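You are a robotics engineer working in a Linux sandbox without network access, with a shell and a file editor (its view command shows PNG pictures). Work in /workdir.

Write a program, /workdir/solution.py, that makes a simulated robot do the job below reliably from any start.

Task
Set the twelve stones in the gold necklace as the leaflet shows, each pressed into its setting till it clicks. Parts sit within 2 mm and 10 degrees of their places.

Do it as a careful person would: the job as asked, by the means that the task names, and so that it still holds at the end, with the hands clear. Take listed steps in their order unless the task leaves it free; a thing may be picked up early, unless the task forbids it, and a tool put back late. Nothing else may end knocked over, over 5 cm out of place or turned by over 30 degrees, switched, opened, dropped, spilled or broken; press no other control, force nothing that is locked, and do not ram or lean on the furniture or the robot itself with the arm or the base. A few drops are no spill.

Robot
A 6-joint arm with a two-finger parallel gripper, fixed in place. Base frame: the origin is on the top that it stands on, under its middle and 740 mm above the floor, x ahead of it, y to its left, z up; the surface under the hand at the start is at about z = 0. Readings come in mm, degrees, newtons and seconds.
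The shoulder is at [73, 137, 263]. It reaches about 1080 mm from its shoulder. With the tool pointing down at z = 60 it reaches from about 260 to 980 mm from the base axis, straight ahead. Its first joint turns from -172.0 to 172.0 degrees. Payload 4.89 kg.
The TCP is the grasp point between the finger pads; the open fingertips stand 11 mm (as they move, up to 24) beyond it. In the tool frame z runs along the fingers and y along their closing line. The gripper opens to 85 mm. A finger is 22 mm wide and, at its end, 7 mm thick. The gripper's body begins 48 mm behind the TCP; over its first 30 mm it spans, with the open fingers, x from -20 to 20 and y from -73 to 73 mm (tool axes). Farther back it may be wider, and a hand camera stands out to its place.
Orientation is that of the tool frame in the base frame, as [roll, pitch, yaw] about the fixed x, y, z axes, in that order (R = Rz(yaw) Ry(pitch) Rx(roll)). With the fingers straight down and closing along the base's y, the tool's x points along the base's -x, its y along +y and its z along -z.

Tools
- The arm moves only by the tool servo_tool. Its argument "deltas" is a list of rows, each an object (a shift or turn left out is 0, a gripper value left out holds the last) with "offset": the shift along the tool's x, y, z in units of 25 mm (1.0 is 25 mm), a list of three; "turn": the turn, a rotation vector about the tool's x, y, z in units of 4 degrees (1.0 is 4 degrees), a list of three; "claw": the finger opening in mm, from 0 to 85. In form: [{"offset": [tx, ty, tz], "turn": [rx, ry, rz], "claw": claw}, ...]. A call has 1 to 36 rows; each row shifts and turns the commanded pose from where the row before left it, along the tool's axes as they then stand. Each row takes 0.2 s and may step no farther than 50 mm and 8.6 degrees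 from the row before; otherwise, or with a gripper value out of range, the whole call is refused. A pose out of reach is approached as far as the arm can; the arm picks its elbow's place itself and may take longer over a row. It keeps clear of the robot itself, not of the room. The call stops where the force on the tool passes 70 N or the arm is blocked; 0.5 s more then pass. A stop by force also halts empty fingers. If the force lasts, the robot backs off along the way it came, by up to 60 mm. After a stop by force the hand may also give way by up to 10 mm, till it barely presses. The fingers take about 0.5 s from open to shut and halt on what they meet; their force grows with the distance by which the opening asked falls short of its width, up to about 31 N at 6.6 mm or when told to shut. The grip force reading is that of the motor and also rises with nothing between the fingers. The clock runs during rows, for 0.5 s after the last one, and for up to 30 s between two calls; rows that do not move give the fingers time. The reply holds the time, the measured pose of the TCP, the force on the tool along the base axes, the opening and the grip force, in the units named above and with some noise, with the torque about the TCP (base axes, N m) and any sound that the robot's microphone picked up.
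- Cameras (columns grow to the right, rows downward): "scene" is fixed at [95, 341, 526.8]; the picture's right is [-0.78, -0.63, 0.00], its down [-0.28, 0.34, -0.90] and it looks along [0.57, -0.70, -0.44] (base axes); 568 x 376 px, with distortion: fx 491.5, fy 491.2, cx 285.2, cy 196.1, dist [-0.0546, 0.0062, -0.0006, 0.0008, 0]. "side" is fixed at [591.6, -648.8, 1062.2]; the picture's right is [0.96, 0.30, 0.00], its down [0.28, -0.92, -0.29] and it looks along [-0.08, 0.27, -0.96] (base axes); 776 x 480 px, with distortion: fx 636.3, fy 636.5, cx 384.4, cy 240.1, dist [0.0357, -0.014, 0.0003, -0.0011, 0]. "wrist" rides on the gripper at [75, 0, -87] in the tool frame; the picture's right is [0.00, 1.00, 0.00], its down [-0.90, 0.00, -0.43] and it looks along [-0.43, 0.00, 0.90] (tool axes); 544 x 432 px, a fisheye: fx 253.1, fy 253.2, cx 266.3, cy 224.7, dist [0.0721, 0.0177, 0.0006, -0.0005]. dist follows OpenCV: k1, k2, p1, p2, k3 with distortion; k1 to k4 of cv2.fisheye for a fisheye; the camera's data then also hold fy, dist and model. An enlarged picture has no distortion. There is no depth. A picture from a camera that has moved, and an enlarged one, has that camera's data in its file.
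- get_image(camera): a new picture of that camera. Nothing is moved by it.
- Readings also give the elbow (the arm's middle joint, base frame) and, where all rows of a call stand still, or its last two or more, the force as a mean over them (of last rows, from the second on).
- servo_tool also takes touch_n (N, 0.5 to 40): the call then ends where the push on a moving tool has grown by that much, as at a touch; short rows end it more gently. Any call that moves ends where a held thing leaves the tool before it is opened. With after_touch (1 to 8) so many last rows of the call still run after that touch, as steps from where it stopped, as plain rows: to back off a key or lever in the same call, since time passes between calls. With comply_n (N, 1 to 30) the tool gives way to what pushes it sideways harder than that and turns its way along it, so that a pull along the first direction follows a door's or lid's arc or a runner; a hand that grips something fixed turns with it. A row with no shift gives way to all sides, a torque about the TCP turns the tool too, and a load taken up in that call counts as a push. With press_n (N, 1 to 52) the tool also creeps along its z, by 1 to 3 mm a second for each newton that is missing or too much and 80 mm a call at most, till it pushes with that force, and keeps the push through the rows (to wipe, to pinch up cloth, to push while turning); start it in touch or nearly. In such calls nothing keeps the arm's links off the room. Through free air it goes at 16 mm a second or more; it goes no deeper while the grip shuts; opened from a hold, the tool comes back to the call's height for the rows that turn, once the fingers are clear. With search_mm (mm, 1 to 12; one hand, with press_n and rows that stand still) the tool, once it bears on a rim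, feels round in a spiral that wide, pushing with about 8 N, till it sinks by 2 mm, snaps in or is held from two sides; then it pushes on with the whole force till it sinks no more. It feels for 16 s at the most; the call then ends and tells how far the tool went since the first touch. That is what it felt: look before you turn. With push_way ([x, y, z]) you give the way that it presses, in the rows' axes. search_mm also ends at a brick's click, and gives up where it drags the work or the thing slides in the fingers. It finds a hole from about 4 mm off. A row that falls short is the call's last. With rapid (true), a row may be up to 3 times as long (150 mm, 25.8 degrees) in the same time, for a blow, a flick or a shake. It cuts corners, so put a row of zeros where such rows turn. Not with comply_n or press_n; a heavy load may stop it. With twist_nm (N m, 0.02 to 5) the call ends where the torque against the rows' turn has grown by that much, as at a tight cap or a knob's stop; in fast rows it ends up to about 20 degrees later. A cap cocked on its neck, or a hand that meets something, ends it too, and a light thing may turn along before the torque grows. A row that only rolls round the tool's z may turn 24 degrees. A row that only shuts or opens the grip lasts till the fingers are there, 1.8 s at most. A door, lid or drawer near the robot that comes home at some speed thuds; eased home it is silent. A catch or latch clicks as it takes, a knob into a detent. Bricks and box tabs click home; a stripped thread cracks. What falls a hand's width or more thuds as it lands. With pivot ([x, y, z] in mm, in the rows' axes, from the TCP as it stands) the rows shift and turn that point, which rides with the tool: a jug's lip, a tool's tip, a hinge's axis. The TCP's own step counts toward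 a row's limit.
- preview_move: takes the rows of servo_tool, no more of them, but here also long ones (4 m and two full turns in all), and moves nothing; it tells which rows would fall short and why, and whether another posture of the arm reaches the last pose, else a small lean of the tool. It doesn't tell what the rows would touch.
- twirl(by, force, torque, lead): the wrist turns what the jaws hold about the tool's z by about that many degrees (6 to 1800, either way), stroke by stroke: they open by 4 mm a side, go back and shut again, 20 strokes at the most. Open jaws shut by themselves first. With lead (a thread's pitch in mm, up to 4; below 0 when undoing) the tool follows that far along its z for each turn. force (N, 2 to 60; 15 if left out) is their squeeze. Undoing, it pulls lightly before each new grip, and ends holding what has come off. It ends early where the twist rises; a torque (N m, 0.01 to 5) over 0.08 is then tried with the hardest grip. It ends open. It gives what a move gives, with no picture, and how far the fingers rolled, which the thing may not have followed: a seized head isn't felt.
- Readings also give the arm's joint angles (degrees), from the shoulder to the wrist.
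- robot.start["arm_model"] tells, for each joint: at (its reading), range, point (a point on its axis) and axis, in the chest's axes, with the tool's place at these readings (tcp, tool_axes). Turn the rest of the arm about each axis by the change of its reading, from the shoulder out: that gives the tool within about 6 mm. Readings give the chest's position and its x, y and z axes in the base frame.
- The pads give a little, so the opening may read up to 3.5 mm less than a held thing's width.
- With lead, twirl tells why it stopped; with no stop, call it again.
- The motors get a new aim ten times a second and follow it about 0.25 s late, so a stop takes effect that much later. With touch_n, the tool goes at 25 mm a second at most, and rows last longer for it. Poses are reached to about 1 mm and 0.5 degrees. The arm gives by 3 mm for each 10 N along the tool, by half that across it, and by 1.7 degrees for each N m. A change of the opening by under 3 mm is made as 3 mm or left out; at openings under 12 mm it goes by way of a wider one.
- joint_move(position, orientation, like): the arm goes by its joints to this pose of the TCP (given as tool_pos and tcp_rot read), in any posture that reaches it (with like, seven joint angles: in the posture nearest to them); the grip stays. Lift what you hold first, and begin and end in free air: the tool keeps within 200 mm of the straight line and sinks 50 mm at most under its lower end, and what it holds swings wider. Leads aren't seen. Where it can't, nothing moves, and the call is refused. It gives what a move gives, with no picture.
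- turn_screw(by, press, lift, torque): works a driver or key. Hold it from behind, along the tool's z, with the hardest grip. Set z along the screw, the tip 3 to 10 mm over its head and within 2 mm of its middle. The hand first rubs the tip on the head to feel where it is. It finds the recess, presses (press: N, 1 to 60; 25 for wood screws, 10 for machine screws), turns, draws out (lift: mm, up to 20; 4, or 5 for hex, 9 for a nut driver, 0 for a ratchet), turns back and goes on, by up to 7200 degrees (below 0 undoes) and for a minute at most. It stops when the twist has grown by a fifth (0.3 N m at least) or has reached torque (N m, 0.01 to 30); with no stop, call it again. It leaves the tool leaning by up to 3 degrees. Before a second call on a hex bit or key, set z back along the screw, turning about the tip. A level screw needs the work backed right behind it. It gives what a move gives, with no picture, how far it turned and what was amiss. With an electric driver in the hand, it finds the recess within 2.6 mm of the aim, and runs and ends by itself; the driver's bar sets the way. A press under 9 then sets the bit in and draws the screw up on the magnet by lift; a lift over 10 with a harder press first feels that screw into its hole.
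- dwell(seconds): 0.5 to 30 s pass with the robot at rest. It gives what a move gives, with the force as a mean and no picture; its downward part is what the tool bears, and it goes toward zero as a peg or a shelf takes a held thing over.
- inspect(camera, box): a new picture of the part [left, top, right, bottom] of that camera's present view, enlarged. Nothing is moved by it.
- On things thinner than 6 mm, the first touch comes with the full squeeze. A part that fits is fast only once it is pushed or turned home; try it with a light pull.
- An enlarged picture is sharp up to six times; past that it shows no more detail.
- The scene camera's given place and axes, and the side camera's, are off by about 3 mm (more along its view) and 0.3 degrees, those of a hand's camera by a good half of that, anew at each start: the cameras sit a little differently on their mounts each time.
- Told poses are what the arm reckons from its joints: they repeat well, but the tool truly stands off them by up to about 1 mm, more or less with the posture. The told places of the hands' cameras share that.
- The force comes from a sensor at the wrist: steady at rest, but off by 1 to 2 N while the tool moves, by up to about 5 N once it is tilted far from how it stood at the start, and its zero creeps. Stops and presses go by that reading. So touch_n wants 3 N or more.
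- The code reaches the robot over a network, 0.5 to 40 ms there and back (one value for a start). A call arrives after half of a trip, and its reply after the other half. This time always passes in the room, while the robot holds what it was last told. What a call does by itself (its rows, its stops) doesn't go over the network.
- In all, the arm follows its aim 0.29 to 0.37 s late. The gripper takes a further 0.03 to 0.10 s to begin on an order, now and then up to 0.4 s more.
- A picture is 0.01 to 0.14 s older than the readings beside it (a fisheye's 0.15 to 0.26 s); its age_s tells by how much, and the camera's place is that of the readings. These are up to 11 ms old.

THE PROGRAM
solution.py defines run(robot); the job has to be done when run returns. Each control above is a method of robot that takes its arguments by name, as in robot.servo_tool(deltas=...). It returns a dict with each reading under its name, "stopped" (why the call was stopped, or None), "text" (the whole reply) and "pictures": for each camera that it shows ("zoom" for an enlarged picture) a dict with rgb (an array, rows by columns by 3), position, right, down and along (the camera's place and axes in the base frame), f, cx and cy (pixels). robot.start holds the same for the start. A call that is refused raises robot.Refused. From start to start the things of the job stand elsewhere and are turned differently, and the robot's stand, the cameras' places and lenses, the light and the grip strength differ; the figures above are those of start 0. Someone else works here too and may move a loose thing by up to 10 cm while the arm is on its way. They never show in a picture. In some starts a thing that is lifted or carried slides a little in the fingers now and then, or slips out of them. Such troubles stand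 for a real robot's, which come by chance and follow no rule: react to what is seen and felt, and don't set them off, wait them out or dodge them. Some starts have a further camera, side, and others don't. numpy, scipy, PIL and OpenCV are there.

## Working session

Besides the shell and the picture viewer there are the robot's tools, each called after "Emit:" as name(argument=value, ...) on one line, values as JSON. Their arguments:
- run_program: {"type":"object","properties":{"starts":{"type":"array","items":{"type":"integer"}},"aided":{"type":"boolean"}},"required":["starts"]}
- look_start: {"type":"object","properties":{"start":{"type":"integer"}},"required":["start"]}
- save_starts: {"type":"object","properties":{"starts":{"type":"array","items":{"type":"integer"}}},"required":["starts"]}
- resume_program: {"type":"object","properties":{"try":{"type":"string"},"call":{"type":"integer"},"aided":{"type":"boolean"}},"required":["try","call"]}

Start 0 reads:
time: 0.0
tool_pos: [593.5, 85.3, 308.0]
tcp_rot: [-179.9, -0.2, -180.0]
contact_force: [0.1, 0.2, 0.2]
moment: [-0.03, 0.02, 0.0]
grip_width: 85.1
grasp_force: 0.1
joint angles: [-5.2, 7.5, 0.0, 102.4, 109.8, 90.1, -5.3]
elbow: [115.8, 1.8, 683.8]
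chest position: [-0.1, 0.1, 263.1]
chest axes: [[1.0, 0.0, 0.0], [0.0, 1.0, 0.0], [0.0, 0.0, 1.0]]
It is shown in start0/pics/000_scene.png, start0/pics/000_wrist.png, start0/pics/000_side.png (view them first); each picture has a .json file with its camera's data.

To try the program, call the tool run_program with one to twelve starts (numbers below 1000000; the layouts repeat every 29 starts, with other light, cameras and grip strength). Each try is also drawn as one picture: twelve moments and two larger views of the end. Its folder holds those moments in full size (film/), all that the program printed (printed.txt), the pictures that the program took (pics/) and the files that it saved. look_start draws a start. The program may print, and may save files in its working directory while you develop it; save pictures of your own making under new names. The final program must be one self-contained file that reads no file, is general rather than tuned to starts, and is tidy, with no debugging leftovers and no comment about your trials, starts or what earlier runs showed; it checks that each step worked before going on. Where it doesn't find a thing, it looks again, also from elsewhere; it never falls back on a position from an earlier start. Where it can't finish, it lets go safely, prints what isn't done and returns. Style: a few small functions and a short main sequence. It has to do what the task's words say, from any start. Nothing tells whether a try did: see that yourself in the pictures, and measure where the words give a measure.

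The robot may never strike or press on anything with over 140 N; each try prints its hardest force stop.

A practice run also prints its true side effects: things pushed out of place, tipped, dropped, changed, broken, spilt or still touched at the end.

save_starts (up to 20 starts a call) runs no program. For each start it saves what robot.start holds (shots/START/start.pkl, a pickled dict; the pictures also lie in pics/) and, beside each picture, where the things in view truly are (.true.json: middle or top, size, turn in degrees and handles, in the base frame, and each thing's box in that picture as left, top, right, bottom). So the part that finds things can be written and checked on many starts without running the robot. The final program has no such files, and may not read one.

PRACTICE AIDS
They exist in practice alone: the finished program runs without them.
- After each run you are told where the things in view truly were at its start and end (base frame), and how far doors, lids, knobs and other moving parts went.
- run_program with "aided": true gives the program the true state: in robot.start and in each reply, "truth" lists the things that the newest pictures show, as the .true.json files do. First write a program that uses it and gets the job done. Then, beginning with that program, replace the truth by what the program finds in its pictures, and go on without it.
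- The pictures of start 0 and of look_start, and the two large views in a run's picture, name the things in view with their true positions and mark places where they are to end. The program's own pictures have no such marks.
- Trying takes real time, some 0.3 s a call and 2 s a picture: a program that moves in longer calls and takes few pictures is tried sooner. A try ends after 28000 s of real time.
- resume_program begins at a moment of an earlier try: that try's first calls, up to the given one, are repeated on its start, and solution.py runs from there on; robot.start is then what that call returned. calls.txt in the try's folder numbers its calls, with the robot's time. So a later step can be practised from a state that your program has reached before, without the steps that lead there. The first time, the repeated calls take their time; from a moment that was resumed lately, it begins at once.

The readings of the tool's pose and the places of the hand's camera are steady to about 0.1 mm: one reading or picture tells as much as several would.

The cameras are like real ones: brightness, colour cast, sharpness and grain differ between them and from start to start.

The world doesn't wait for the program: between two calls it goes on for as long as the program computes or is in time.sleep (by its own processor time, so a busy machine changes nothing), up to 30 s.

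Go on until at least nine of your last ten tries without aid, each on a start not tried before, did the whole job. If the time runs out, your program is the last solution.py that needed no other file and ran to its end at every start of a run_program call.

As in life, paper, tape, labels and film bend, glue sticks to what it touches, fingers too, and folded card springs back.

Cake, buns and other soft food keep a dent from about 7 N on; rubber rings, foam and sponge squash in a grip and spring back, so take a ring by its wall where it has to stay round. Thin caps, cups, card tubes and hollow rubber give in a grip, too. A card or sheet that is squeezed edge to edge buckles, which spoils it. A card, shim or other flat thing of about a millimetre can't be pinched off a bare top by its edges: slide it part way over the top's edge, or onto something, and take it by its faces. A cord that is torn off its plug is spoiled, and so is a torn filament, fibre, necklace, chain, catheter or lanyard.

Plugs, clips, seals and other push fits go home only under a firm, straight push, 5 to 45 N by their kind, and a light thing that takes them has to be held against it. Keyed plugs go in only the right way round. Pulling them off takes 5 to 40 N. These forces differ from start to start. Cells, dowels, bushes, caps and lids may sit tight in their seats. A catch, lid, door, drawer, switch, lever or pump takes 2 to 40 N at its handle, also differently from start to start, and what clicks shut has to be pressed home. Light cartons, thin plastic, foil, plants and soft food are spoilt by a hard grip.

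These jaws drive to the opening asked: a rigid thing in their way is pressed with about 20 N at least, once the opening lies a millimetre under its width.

```bash
cd /workdir; ls -laR . | head -50; cat start0/pics/*.json; nproc; free -g; python3 -V; pip list 2>/dev/null
```

```text
.:
total 16
drwxr-xr-x  4 agent agent 4096 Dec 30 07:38 .
drwxr-xr-x 22 root  root  4096 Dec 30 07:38 ..
drwxr-xr-x  2 agent agent 4096 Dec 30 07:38 pics
drwxr-xr-x  3 agent agent 4096 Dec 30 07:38 start0

./pics:
total 8
drwxr-xr-x 2 agent agent 4096 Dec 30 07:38 .
drwxr-xr-x 4 agent agent 4096 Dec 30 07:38 ..

./start0:
total 12
drwxr-xr-x 3 agent agent 4096 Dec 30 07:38 .
drwxr-xr-x 4 agent agent 4096 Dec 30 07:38 ..
drwxr-xr-x 2 agent agent 4096 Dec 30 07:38 pics

./start0/pics:
total 1176
drwxr-xr-x 2 agent agent   4096 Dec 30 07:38 .
drwxr-xr-x 3 agent agent   4096 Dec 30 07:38 ..
-rw-r--r-- 1 agent agent    271 Jan  1  1970 000_scene.json
-rw-r--r-- 1 agent agent 300988 Jan  1  1970 000_scene.png
-rw-r--r-- 1 agent agent    271 Jan  1  1970 000_side.json
-rw-r--r-- 1 agent agent 540454 Jan  1  1970 000_side.png
-rw-r--r-- 1 agent agent    266 Jan  1  1970 000_wrist.json
-rw-r--r-- 1 agent agent 339777 Jan  1  1970 000_wrist.png
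{"position": [95.0, 341.0, 526.8], "right": [-0.7755, -0.6314, 0.0], "down": [-0.2768, 0.34, -0.8988], "along": [0.5675, -0.697, -0.4384], "f": 491.5, "cx": 285.2, "cy": 196.1, "fy": 491.2, "dist": [-0.0546, 0.0062, -0.0006, 0.0008, 0], "model": "radial", "age_s": 0.065}{"position": [591.6, -648.8, 1062.2], "right": [0.9552, 0.296, 0.0], "down": [0.2835, -0.915, -0.2869], "along": [-0.0849, 0.2741, -0.958], "f": 636.3, "cx": 384.4, "cy": 240.1, "fy": 636.5, "dist": [0.0357, -0.014, 0.0003, -0.0011, 0], "model": "radial", "age_s": 0.096}{"position": [519.2, 85.1, 395.9], "right": [0.0001, 1.0, -0.0005], "down": [0.9043, 0.0001, 0.427], "along": [0.427, -0.0006, -0.9043], "f": 253.1, "cx": 266.3, "cy": 224.7, "fy": 253.2, "dist": [0.0721, 0.0177, 0.0006, -0.0005], "model": "fisheye", "age_s": 0.224}2
               total        used        free      shared  buff/cache   available
Mem:               3           0           3           0           0           3
Swap:              0           0           0
Python 3.13.15
```

View /workdir/start0/pics/000_scene.png

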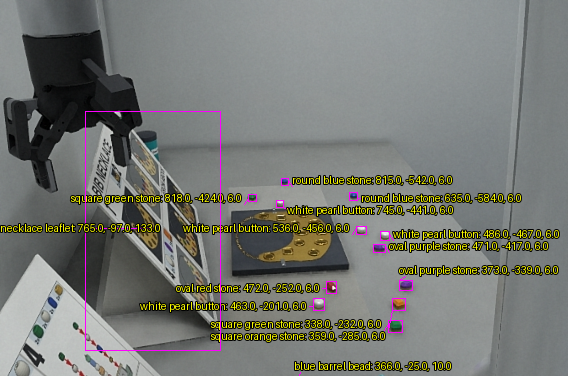

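View /workdir/start0/pics/000_wrist.png

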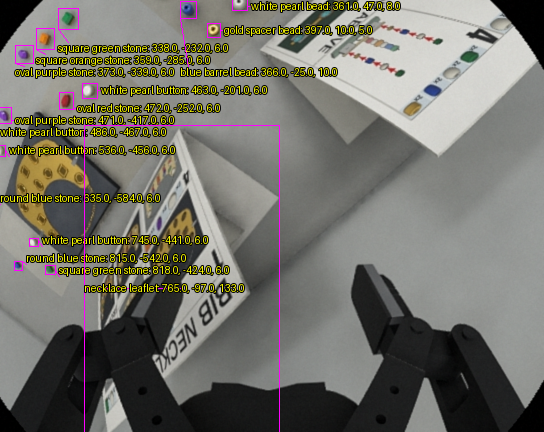

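View /workdir/start0/pics/000_side.png

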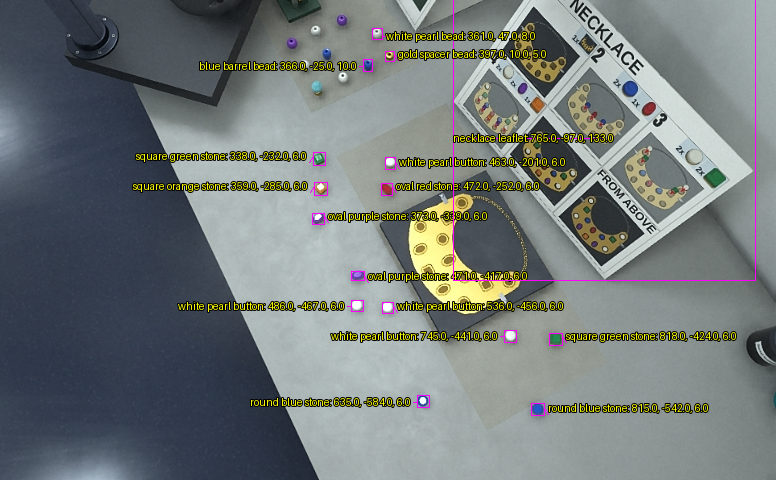

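Emit:
save_starts(starts=[0,1,2,3,4,5,6,7,8,9,10,11,12,13,14,15,16,17,18,19])

```text
shots/0: start.pkl, pics/000_scene.true.json, pics/000_wrist.true.json, pics/000_side.true.json
shots/1: start.pkl, pics/000_scene.true.json, pics/000_wrist.true.json, pics/000_side.true.json
shots/2: start.pkl, pics/000_scene.true.json, pics/000_wrist.true.json, pics/000_side.true.json
shots/3: start.pkl, pics/000_scene.true.json, pics/000_wrist.true.json, pics/000_side.true.json
shots/4: start.pkl, pics/000_scene.true.json, pics/000_wrist.true.json, pics/000_side.true.json
shots/5: start.pkl, pics/000_scene.true.json, pics/000_wrist.true.json, pics/000_side.true.json
shots/6: start.pkl, pics/000_scene.true.json, pics/000_wrist.true.json, pics/000_side.true.json
shots/7: start.pkl, pics/000_scene.true.json, pics/000_wrist.true.json, pics/000_side.true.json
shots/8: start.pkl, pics/000_scene.true.json, pics/000_wrist.true.json, pics/000_side.true.json
shots/9: start.pkl, pics/000_scene.true.json, pics/000_wrist.true.json, pics/000_side.true.json
shots/10: start.pkl, pics/000_scene.true.json, pics/000_wrist.true.json, pics/000_side.true.json
shots/11: start.pkl, pics/000_scene.true.json, pics/000_wrist.true.json, pics/000_side.true.json
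shots/12: start.pkl, pics/000_scene.true.json, pics/000_wrist.true.json, pics/000_side.true.json
shots/13: start.pkl, pics/000_scene.true.json, pics/000_wrist.true.json, pics/000_side.true.json
shots/14: start.pkl, pics/000_scene.true.json, pics/000_wrist.true.json, pics/000_side.true.json
shots/15: start.pkl, pics/000_scene.true.json, pics/000_wrist.true.json, pics/000_side.true.json
shots/16: start.pkl, pics/000_scene.true.json, pics/000_wrist.true.json, pics/000_side.true.json
shots/17: start.pkl, pics/000_scene.true.json, pics/000_wrist.true.json, pics/000_side.true.json
shots/18: start.pkl, pics/000_scene.true.json, pics/000_wrist.true.json, pics/000_side.true.json
shots/19: start.pkl, pics/000_scene.true.json, pics/000_wrist.true.json, pics/000_side.true.json
```

```bash
cd /workdir; ls -R shots | head -40; cat shots/0/pics/*side*.true.json; python3 -c "
import cv2, scipy, numpy, PIL; print(cv2.__version__, scipy.__version__, numpy.__version__, PIL.__version__)"
```

```text
shots:
0
1
10
11
12
13
14
15
16
17
18
19
2
3
4
5
6
7
8
9

shots/0:
pics
start.pkl

shots/0/pics:
000_scene.json
000_scene.png
000_scene.true.json
000_side.json
000_side.png
000_side.true.json
000_wrist.json
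000_wrist.png
000_wrist.true.json

shots/1:
pics
start.pkl
{"time_s": 0.0, "things": [{"name": "white pearl button", "centre": [463.0, -201.0, 6.0], "size": [18.0, 18.0, 13.0], "yaw": 47.0, "tilt": 0, "foot_top_z": [0.0, 13.0], "box": [385, 157, 395, 169]}, {"name": "square green stone", "centre": [338.0, -232.0, 6.0], "size": [17.0, 17.0, 13.0], "yaw": -45.0, "tilt": 0, "foot_top_z": [0.0, 13.0], "box": [313, 152, 325, 165]}, {"name": "round blue stone", "centre": [635.0, -584.0, 6.0], "size": [18.0, 18.0, 13.0], "yaw": -158.0, "tilt": 0, "foot_top_z": [0.0, 13.0], "box": [417, 395, 429, 407]}, {"name": "oval red stone", "centre": [472.0, -252.0, 6.0], "size": [15.0, 23.0, 13.0], "yaw": 61.0, "tilt": 0, "foot_top_z": [0.0, 13.0], "box": [381, 183, 392, 195]}, {"name": "round blue stone", "centre": [815.0, -542.0, 6.0], "size": [18.0, 18.0, 13.0], "yaw": 75.0, "tilt": 0, "foot_top_z": [0.0, 13.0], "box": [531, 403, 544, 415]}, {"name": "square green stone", "centre": [818.0, -424.0, 6.0], "size": [17.0, 17.0, 13.0], "yaw": 11.0, "tilt": 0, "foot_top_z": [0.0, 13.0], "box": [549, 333, 562, 345]}, {"name": "white pearl button", "centre": [745.0, -441.0, 6.0], "size": [18.0, 18.0, 13.0], "yaw": -149.0, "tilt": 0, "foot_top_z": [0.0, 13.0], "box": [504, 330, 516, 342]}, {"name": "white pearl button", "centre": [536.0, -456.0, 6.0], "size": [18.0, 18.0, 13.0], "yaw": 31.0, "tilt": 0, "foot_top_z": [0.0, 13.0], "box": [382, 302, 393, 313]}, {"name": "oval purple stone", "centre": [471.0, -417.0, 6.0], "size": [15.0, 23.0, 13.0], "yaw": 121.0, "tilt": 0, "foot_top_z": [0.0, 13.0], "box": [351, 271, 364, 280]}, {"name": "square orange stone", "centre": [359.0, -285.0, 6.0], "size": [17.0, 17.0, 13.0], "yaw": -120.0, "tilt": 0, "foot_top_z": [0.0, 13.0], "box": [314, 182, 327, 195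]}, {"name": "oval purple stone", "centre": [373.0, -339.0, 6.0], "size": [15.0, 23.0, 13.0], "yaw": 147.0, "tilt": 0, "foot_top_z": [0.0, 13.0], "box": [312, 213, 324, 224]}, {"name": "white pearl button", "centre": [486.0, -467.0, 6.0], "size": [18.0, 18.0, 13.0], "yaw": -126.0, "tilt": 0, "foot_top_z": [0.0, 13.0], "box": [351, 300, 363, 311]}, {"name": "necklace leaflet", "centre": [765.0, -97.0, 133.0], "size": [420.0, 193.0, 265.0], "yaw": -37.0, "tilt": 0, "foot_top_z": [0.0, 265.0], "box": [453, -4, 755, 280]}, {"name": "gold spacer bead", "centre": [397.0, 10.0, 5.0], "size": [16.0, 16.0, 10.0], "yaw": 17.0, "tilt": 0, "foot_top_z": [0.0, 10.0], "box": [385, 51, 394, 61]}, {"name": "white pearl bead", "centre": [361.0, 47.0, 8.0], "size": [18.0, 18.0, 15.0], "yaw": -173.0, "tilt": 0, "foot_top_z": [0.0, 15.0], "box": [372, 28, 382, 39]}, {"name": "blue barrel bead", "centre": [366.0, -25.0, 10.0], "size": [17.0, 17.0, 20.0], "yaw": 79.0, "tilt": 0, "foot_top_z": [0.0, 20.0], "box": [363, 59, 372, 71]}]}4.12.0 1.16.1 2.3.5 12.3.0
```

Emit:
save_starts(starts=[20,21,22,23,24,25,26,27,28,29,30,31,32,33,34,35,36,37,38,39])

```text
shots/20: start.pkl, pics/000_scene.true.json, pics/000_wrist.true.json, pics/000_side.true.json
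shots/21: start.pkl, pics/000_scene.true.json, pics/000_wrist.true.json, pics/000_side.true.json
shots/22: start.pkl, pics/000_scene.true.json, pics/000_wrist.true.json, pics/000_side.true.json
shots/23: start.pkl, pics/000_scene.true.json, pics/000_wrist.true.json, pics/000_side.true.json
shots/24: start.pkl, pics/000_scene.true.json, pics/000_wrist.true.json, pics/000_side.true.json
shots/25: start.pkl, pics/000_scene.true.json, pics/000_wrist.true.json, pics/000_side.true.json
shots/26: start.pkl, pics/000_scene.true.json, pics/000_wrist.true.json, pics/000_side.true.json
shots/27: start.pkl, pics/000_scene.true.json, pics/000_wrist.true.json, pics/000_side.true.json
shots/28: start.pkl, pics/000_scene.true.json, pics/000_wrist.true.json, pics/000_side.true.json
shots/29: start.pkl, pics/000_scene.true.json, pics/000_wrist.true.json, pics/000_side.true.json
shots/30: start.pkl, pics/000_scene.true.json, pics/000_wrist.true.json, pics/000_side.true.json
shots/31: start.pkl, pics/000_scene.true.json, pics/000_wrist.true.json, pics/000_side.true.json
shots/32: start.pkl, pics/000_scene.true.json, pics/000_wrist.true.json, pics/000_side.true.json
shots/33: start.pkl, pics/000_scene.true.json, pics/000_wrist.true.json, pics/000_side.true.json
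shots/34: start.pkl, pics/000_scene.true.json, pics/000_wrist.true.json, pics/000_side.true.json
shots/35: start.pkl, pics/000_scene.true.json, pics/000_wrist.true.json, pics/000_side.true.json
shots/36: start.pkl, pics/000_scene.true.json, pics/000_wrist.true.json, pics/000_side.true.json
shots/37: start.pkl, pics/000_scene.true.json, pics/000_wrist.true.json, pics/000_side.true.json
shots/38: start.pkl, pics/000_scene.true.json, pics/000_wrist.true.json, pics/000_side.true.json
shots/39: start.pkl, pics/000_scene.true.json, pics/000_wrist.true.json, pics/000_side.true.json
```

```bash
cd /workdir; python3 -c "
import pickle,glob,json
s=pickle.load(open('shots/0/start.pkl','rb'))
for k,v in s.items():
    if k!='pictures': print(k,v)
for k,v in s['pictures'].items():
    print(k,{a:b for a,b in v.items() if a!='rgb'})
for i in range(20):
    s=pickle.load(open(f'shots/{i}/start.pkl','rb'))
    print(i,s['tool_pos'],s['tcp_rot'],{k:(v['rgb'].shape,v['position'],v['f'],v.get('model')) for k,v in s['pictures'].items()})
"

```

```text
stopped None
text time: 0.0
tool_pos: [593.5, 85.3, 308.0]
tcp_rot: [-179.9, -0.2, -180.0]
contact_force: [0.1, 0.2, 0.2]
moment: [-0.03, 0.02, 0.0]
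grip_width: 85.1
grasp_force: 0.1
joint angles: [-5.2, 7.5, 0.0, 102.4, 109.8, 90.1, -5.3]
elbow: [115.8, 1.8, 683.8]
chest position: [-0.1, 0.1, 263.1]
chest axes: [[1.0, 0.0, 0.0], [0.0, 1.0, 0.0], [0.0, 0.0, 1.0]]
time 0.0
tool_pos [593.5, 85.3, 308.0]
tcp_rot [-179.9, -0.2, -180.0]
contact_force [0.1, 0.2, 0.2]
moment [-0.03, 0.02, 0.0]
grip_width 85.1
grasp_force 0.1
joint angles [-5.2, 7.5, 0.0, 102.4, 109.8, 90.1, -5.3]
elbow [115.8, 1.8, 683.8]
chest position [-0.1, 0.1, 263.1]
chest axes [[1.0, 0.0, 0.0], [0.0, 1.0, 0.0], [0.0, 0.0, 1.0]]
arm_model {'at': [-5.24, 7.53, 0.0, 102.45, 109.81, 90.07, -5.26], 'range': [[-170.0, 170.0], [-95.0, 112.0], [0.0, 0.0], [2.0, 164.0], [-66.0, 273.0], [-170.0, 170.0], [-175.0, 175.0]], 'point': [[60.0, 0.0, 0.0], [72.6, 137.4, 0.0], [72.6, 137.4, 0.0], [116.1, 1.9, 421.4], [482.9, -31.8, 287.5], [494.5, 94.7, 287.5], [593.8, 85.5, 187.2]], 'axis': [[0.0, 0.0, 1.0], [0.0913, 0.9958, 0.0], [0.0, 0.0, 0.0], [0.0913, 0.9958, 0.0], [-0.0913, -0.9958, 0.0], [-0.9958, 0.0913, 0.0029], [-0.003, -0.0009, -1.0]], 'slides': [False, False, False, False, False, False, False], 'tcp': [593.4, 85.3, 45.1], 'tool_axes': [[-1.0, -0.0003, 0.003], [-0.0003, 1.0, -0.0009], [-0.003, -0.0009, -1.0]]}
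scene {'position': array([ 95. , 341. , 526.8]), 'right': array([-0.7755, -0.6314,  0.    ]), 'down': array([-0.2768,  0.34  , -0.8988]), 'along': array([ 0.5675, -0.697 , -0.4384]), 'f': 491.5, 'cx': 285.2, 'cy': 196.1, 'fy': 491.2, 'dist': array([-0.0546,  0.0062, -0.0006,  0.0008,  0.    ]), 'model': 'radial', 'age_s': 0.065}
wrist {'position': array([519.2,  85.1, 395.9]), 'right': array([ 1.e-04,  1.e+00, -5.e-04]), 'down': array([9.043e-01, 1.000e-04, 4.270e-01]), 'along': array([ 4.270e-01, -6.000e-04, -9.043e-01]), 'f': 253.1, 'cx': 266.3, 'cy': 224.7, 'fy': 253.2, 'dist': array([ 0.0721,  0.0177,  0.0006, -0.0005]), 'model': 'fisheye', 'age_s': 0.224}
side {'position': array([ 591.6, -648.8, 1062.2]), 'right': array([0.9552, 0.296 , 0.    ]), 'down': array([ 0.2835, -0.915 , -0.2869]), 'along': array([-0.0849,  0.2741, -0.958 ]), 'f': 636.3, 'cx': 384.4, 'cy': 240.1, 'fy': 636.5, 'dist': array([ 0.0357, -0.014 ,  0.0003, -0.0011,  0.    ]), 'model': 'radial', 'age_s': 0.096}
0 [593.5, 85.3, 308.0] [-179.9, -0.2, -180.0] {'scene': ((376, 568, 3), array([ 95. , 341. , 526.8]), 491.5, 'radial'), 'wrist': ((432, 544, 3), array([519.2,  85.1, 395.9]), 253.1, 'fisheye'), 'side': ((480, 776, 3), array([ 591.6, -648.8, 1062.2]), 636.3, 'radial')}
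1 [175.8, -579.5, 273.1] [180.0, 0.0, 180.0] {'scene': ((376, 568, 3), array([-315.7, -473. ,  444.4]), 491.5, 'radial'), 'wrist': ((432, 544, 3), array([ 100.4, -579.9,  360.3]), 253.1, 'fisheye'), 'side': ((480, 776, 3), array([ 375.2, -422.6, 1054.4]), 511.4, 'radial')}
2 [583.0, 172.3, 347.5] [-180.0, 0.0, 180.0] {'scene': ((376, 568, 3), array([ 417. , -502.4, 1057.6]), 491.5, 'radial'), 'wrist': ((432, 544, 3), array([508.1, 173. , 435.2]), 253.1, 'fisheye'), 'side': ((480, 776, 3), array([ 762.9, -162.3, 1437.4]), 636.3, 'radial')}
3 [389.2, -254.0, 307.0] [180.0, -0.1, 179.9] {'scene': ((376, 568, 3), array([-190.2, -279.6,  502.3]), 491.5, 'radial'), 'wrist': ((432, 544, 3), array([ 314.6, -253.7,  394.6]), 253.1, 'fisheye'), 'side': ((480, 776, 3), array([ 369.5, -599. ,  967.5]), 616.2, 'radial')}
4 [472.7, -295.0, 250.3] [-180.0, 0.0, 179.9] {'scene': ((376, 568, 3), array([178.9, 331.7, 337.9]), 456.5, 'radial'), 'wrist': ((432, 544, 3), array([ 397.9, -295.6,  337.7]), 253.1, 'fisheye'), 'side': ((480, 776, 3), array([ 489.8, -666.7, 1026.8]), 561.7, 'radial')}
5 [222.0, 587.0, 257.9] [180.0, 0.0, 180.0] {'scene': ((376, 568, 3), array([-364.1,  294.9,  393.9]), 470.6, 'radial'), 'wrist': ((432, 544, 3), array([146.6, 586.7, 345.6]), 253.1, 'fisheye'), 'side': ((480, 776, 3), array([668.8, 726.2, 934.7]), 542.1, 'radial')}
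6 [166.7, -528.9, 317.0] [-179.9, 0.0, 180.0] {'scene': ((376, 568, 3), array([249.8, 334.3, 466.9]), 433.4, 'radial'), 'wrist': ((432, 544, 3), array([  91. , -529.2,  404.3]), 253.1, 'fisheye'), 'side': ((480, 776, 3), array([ 482.1, -517.9, 1042.1]), 563.1, 'radial')}
7 [109.3, -526.6, 252.0] [-180.0, 0.0, -180.0] {'scene': ((376, 568, 3), array([-13.2, 119.6, 507.9]), 491.5, 'radial'), 'wrist': ((432, 544, 3), array([  33.6, -527. ,  339.6]), 253.1, 'fisheye'), 'side': ((480, 776, 3), array([  30.4, -773.2,  994.3]), 607.7, 'radial')}
8 [474.4, -348.3, 243.6] [-180.0, 0.0, -179.9] {'scene': ((376, 568, 3), array([285. , 167.2, 490.4]), 422.1, 'radial'), 'wrist': ((432, 544, 3), array([ 399. , -347.8,  330.8]), 253.1, 'fisheye'), 'side': ((480, 776, 3), array([  -8. , -671.7,  998.1]), 636.3, 'radial')}
9 [506.1, -350.3, 301.1] [180.0, 0.0, -180.0] {'scene': ((376, 568, 3), array([-240.1, -444.8,  449.3]), 491.5, 'radial'), 'wrist': ((432, 544, 3), array([ 430.4, -349.6,  388.6]), 253.1, 'fisheye'), 'side': ((480, 776, 3), array([ 721. , -699.5, 1020.5]), 597.5, 'radial')}
10 [343.1, -466.5, 327.8] [-180.0, -0.1, -180.0] {'scene': ((376, 568, 3), array([-159.7, -349.9,  318.3]), 491.5, 'radial'), 'wrist': ((432, 544, 3), array([ 267.8, -466.3,  415.4]), 253.1, 'fisheye'), 'side': ((480, 776, 3), array([ 524.7, -478.5, 1009. ]), 591.1, 'radial')}
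11 [576.7, 50.3, 280.2] [-180.0, 0.1, 179.9] {'scene': ((376, 568, 3), array([-283.6, -311.2,  470.1]), 483.6, 'radial'), 'wrist': ((432, 544, 3), array([501.9,  50.7, 367.5]), 253.1, 'fisheye'), 'side': ((480, 776, 3), array([ 502.7, -521. , 1065.5]), 502.7, 'radial')}
12 [411.2, -165.5, 261.8] [-179.9, 0.0, 180.0] {'scene': ((376, 568, 3), array([167.4, 371.4, 345.1]), 491.5, 'radial'), 'wrist': ((432, 544, 3), array([ 336. , -164.6,  349.6]), 253.1, 'fisheye'), 'side': ((480, 776, 3), array([ -38.9, -415.8,  749.6]), 636.3, 'radial')}
13 [425.8, -266.0, 296.1] [180.0, 0.0, 180.0] {'scene': ((376, 568, 3), array([-85.5, -71.9, 521.3]), 491.5, 'radial'), 'wrist': ((432, 544, 3), array([ 350.4, -265.4,  383.5]), 253.1, 'fisheye'), 'side': ((480, 776, 3), array([ 589.6, -669.7,  966.6]), 582.5, 'radial')}
14 [602.9, -32.7, 242.5] [179.9, 0.0, -179.9] {'scene': ((376, 568, 3), array([-132.7,  -31.5,  421.3]), 445.7, 'radial'), 'wrist': ((432, 544, 3), array([528.6, -33.1, 329.9]), 253.1, 'fisheye'), 'side': ((480, 776, 3), array([ -30.3, -504.5,  812.1]), 617.5, 'radial')}
15 [505.0, 91.6, 272.3] [180.0, 0.0, -179.9] {'scene': ((376, 568, 3), array([-261.2, -249.1,  454. ]), 489.7, 'radial'), 'wrist': ((432, 544, 3), array([430.5,  90.8, 359.8]), 253.1, 'fisheye'), 'side': ((480, 776, 3), array([ 419.3, -429.4, 1025.2]), 505.7, 'radial')}
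16 [483.4, 109.3, 242.4] [-180.0, 0.0, -180.0] {'scene': ((376, 568, 3), array([191.7, 461.5, 440.8]), 491.5, 'radial'), 'wrist': ((432, 544, 3), array([407.7, 109.6, 329.8]), 253.1, 'fisheye'), 'side': ((480, 776, 3), array([ 632.2, -638.4, 1019.4]), 496.2, 'radial')}
17 [533.5, 152.5, 283.0] [-180.0, -0.1, -180.0] {'scene': ((376, 568, 3), array([222.8, 521.1, 421.7]), 491.5, 'radial'), 'wrist': ((432, 544, 3), array([458.9, 152.3, 370.5]), 253.1, 'fisheye'), 'side': ((480, 776, 3), array([ 458.6, -508.6, 1107. ]), 554.6, 'radial')}
18 [490.4, -60.2, 333.0] [-180.0, 0.0, -179.9] {'scene': ((376, 568, 3), array([207.1, 335. , 489.7]), 491.5, 'radial'), 'wrist': ((432, 544, 3), array([414.8, -60.8, 420.3]), 253.1, 'fisheye'), 'side': ((480, 776, 3), array([ 539.4, -549. , 1037.7]), 595.3, 'radial')}
19 [486.4, 315.9, 251.5] [180.0, -0.1, 180.0] {'scene': ((376, 568, 3), array([ 200.6, -271. ,  429.8]), 491.5, 'radial'), 'wrist': ((432, 544, 3), array([411.7, 315.2, 339.1]), 253.1, 'fisheye'), 'side': ((480, 776, 3), array([ 606.8,  484.3, 1001.5]), 568.3, 'radial')}
```

```bash
cd /workdir; mkdir -p tmp; cat > montage.py <<'E'
import cv2, numpy as np
def montage(ims, cols, size=None, labels=None):
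    if size is None: size=(ims[0].shape[1], ims[0].shape[0])
    out=[]
    for i,im in enumerate(ims):
        if im.ndim==2: im=cv2.cvtColor(im,cv2.COLOR_GRAY2BGR)
        s=min(size[0]/im.shape[1], size[1]/im.shape[0])
        r=cv2.resize(im,(max(1,int(im.shape[1]*s)),max(1,int(im.shape[0]*s))),interpolation=cv2.INTER_AREA if s<1 else cv2.INTER_CUBIC)
        c=np.zeros((size[1],size[0],3),np.uint8); c[:r.shape[0],:r.shape[1]]=r
        if labels: cv2.putText(c,str(labels[i]),(3,14),0,0.5,(0,0,0),3); cv2.putText(c,str(labels[i]),(3,14),0,0.5,(0,255,255),1)
        out.append(c)
    while len(out)%cols: out.append(np.zeros_like(out[0]))
    return np.vstack([np.hstack(out[i:i+cols]) for i in range(0,len(out),cols)])
E
python3 -c "
import pickle,cv2
from montage import *
S=[pickle.load(open(f'shots/{i}/start.pkl','rb')) for i in range(40)]
for cam in ['side','scene','wrist']:
  for k,r in enumerate([range(0,9),range(9,18),range(18,30)]):
    cv2.imwrite(f'tmp/m_{cam}{k}.png',montage([S[i]['pictures'][cam]['rgb'][:,:,::-1] for i in r],3,(620,400),list(r)))
print([ 'side' in s['pictures'] for s in S])
"

```

```text
[True, True, True, True, True, True, True, True, True, True, True, True, True, True, True, True, True, True, True, True, True, True, True, True, True, True, True, True, True, True, True, True, True, True, True, True, True, True, True, True]
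```

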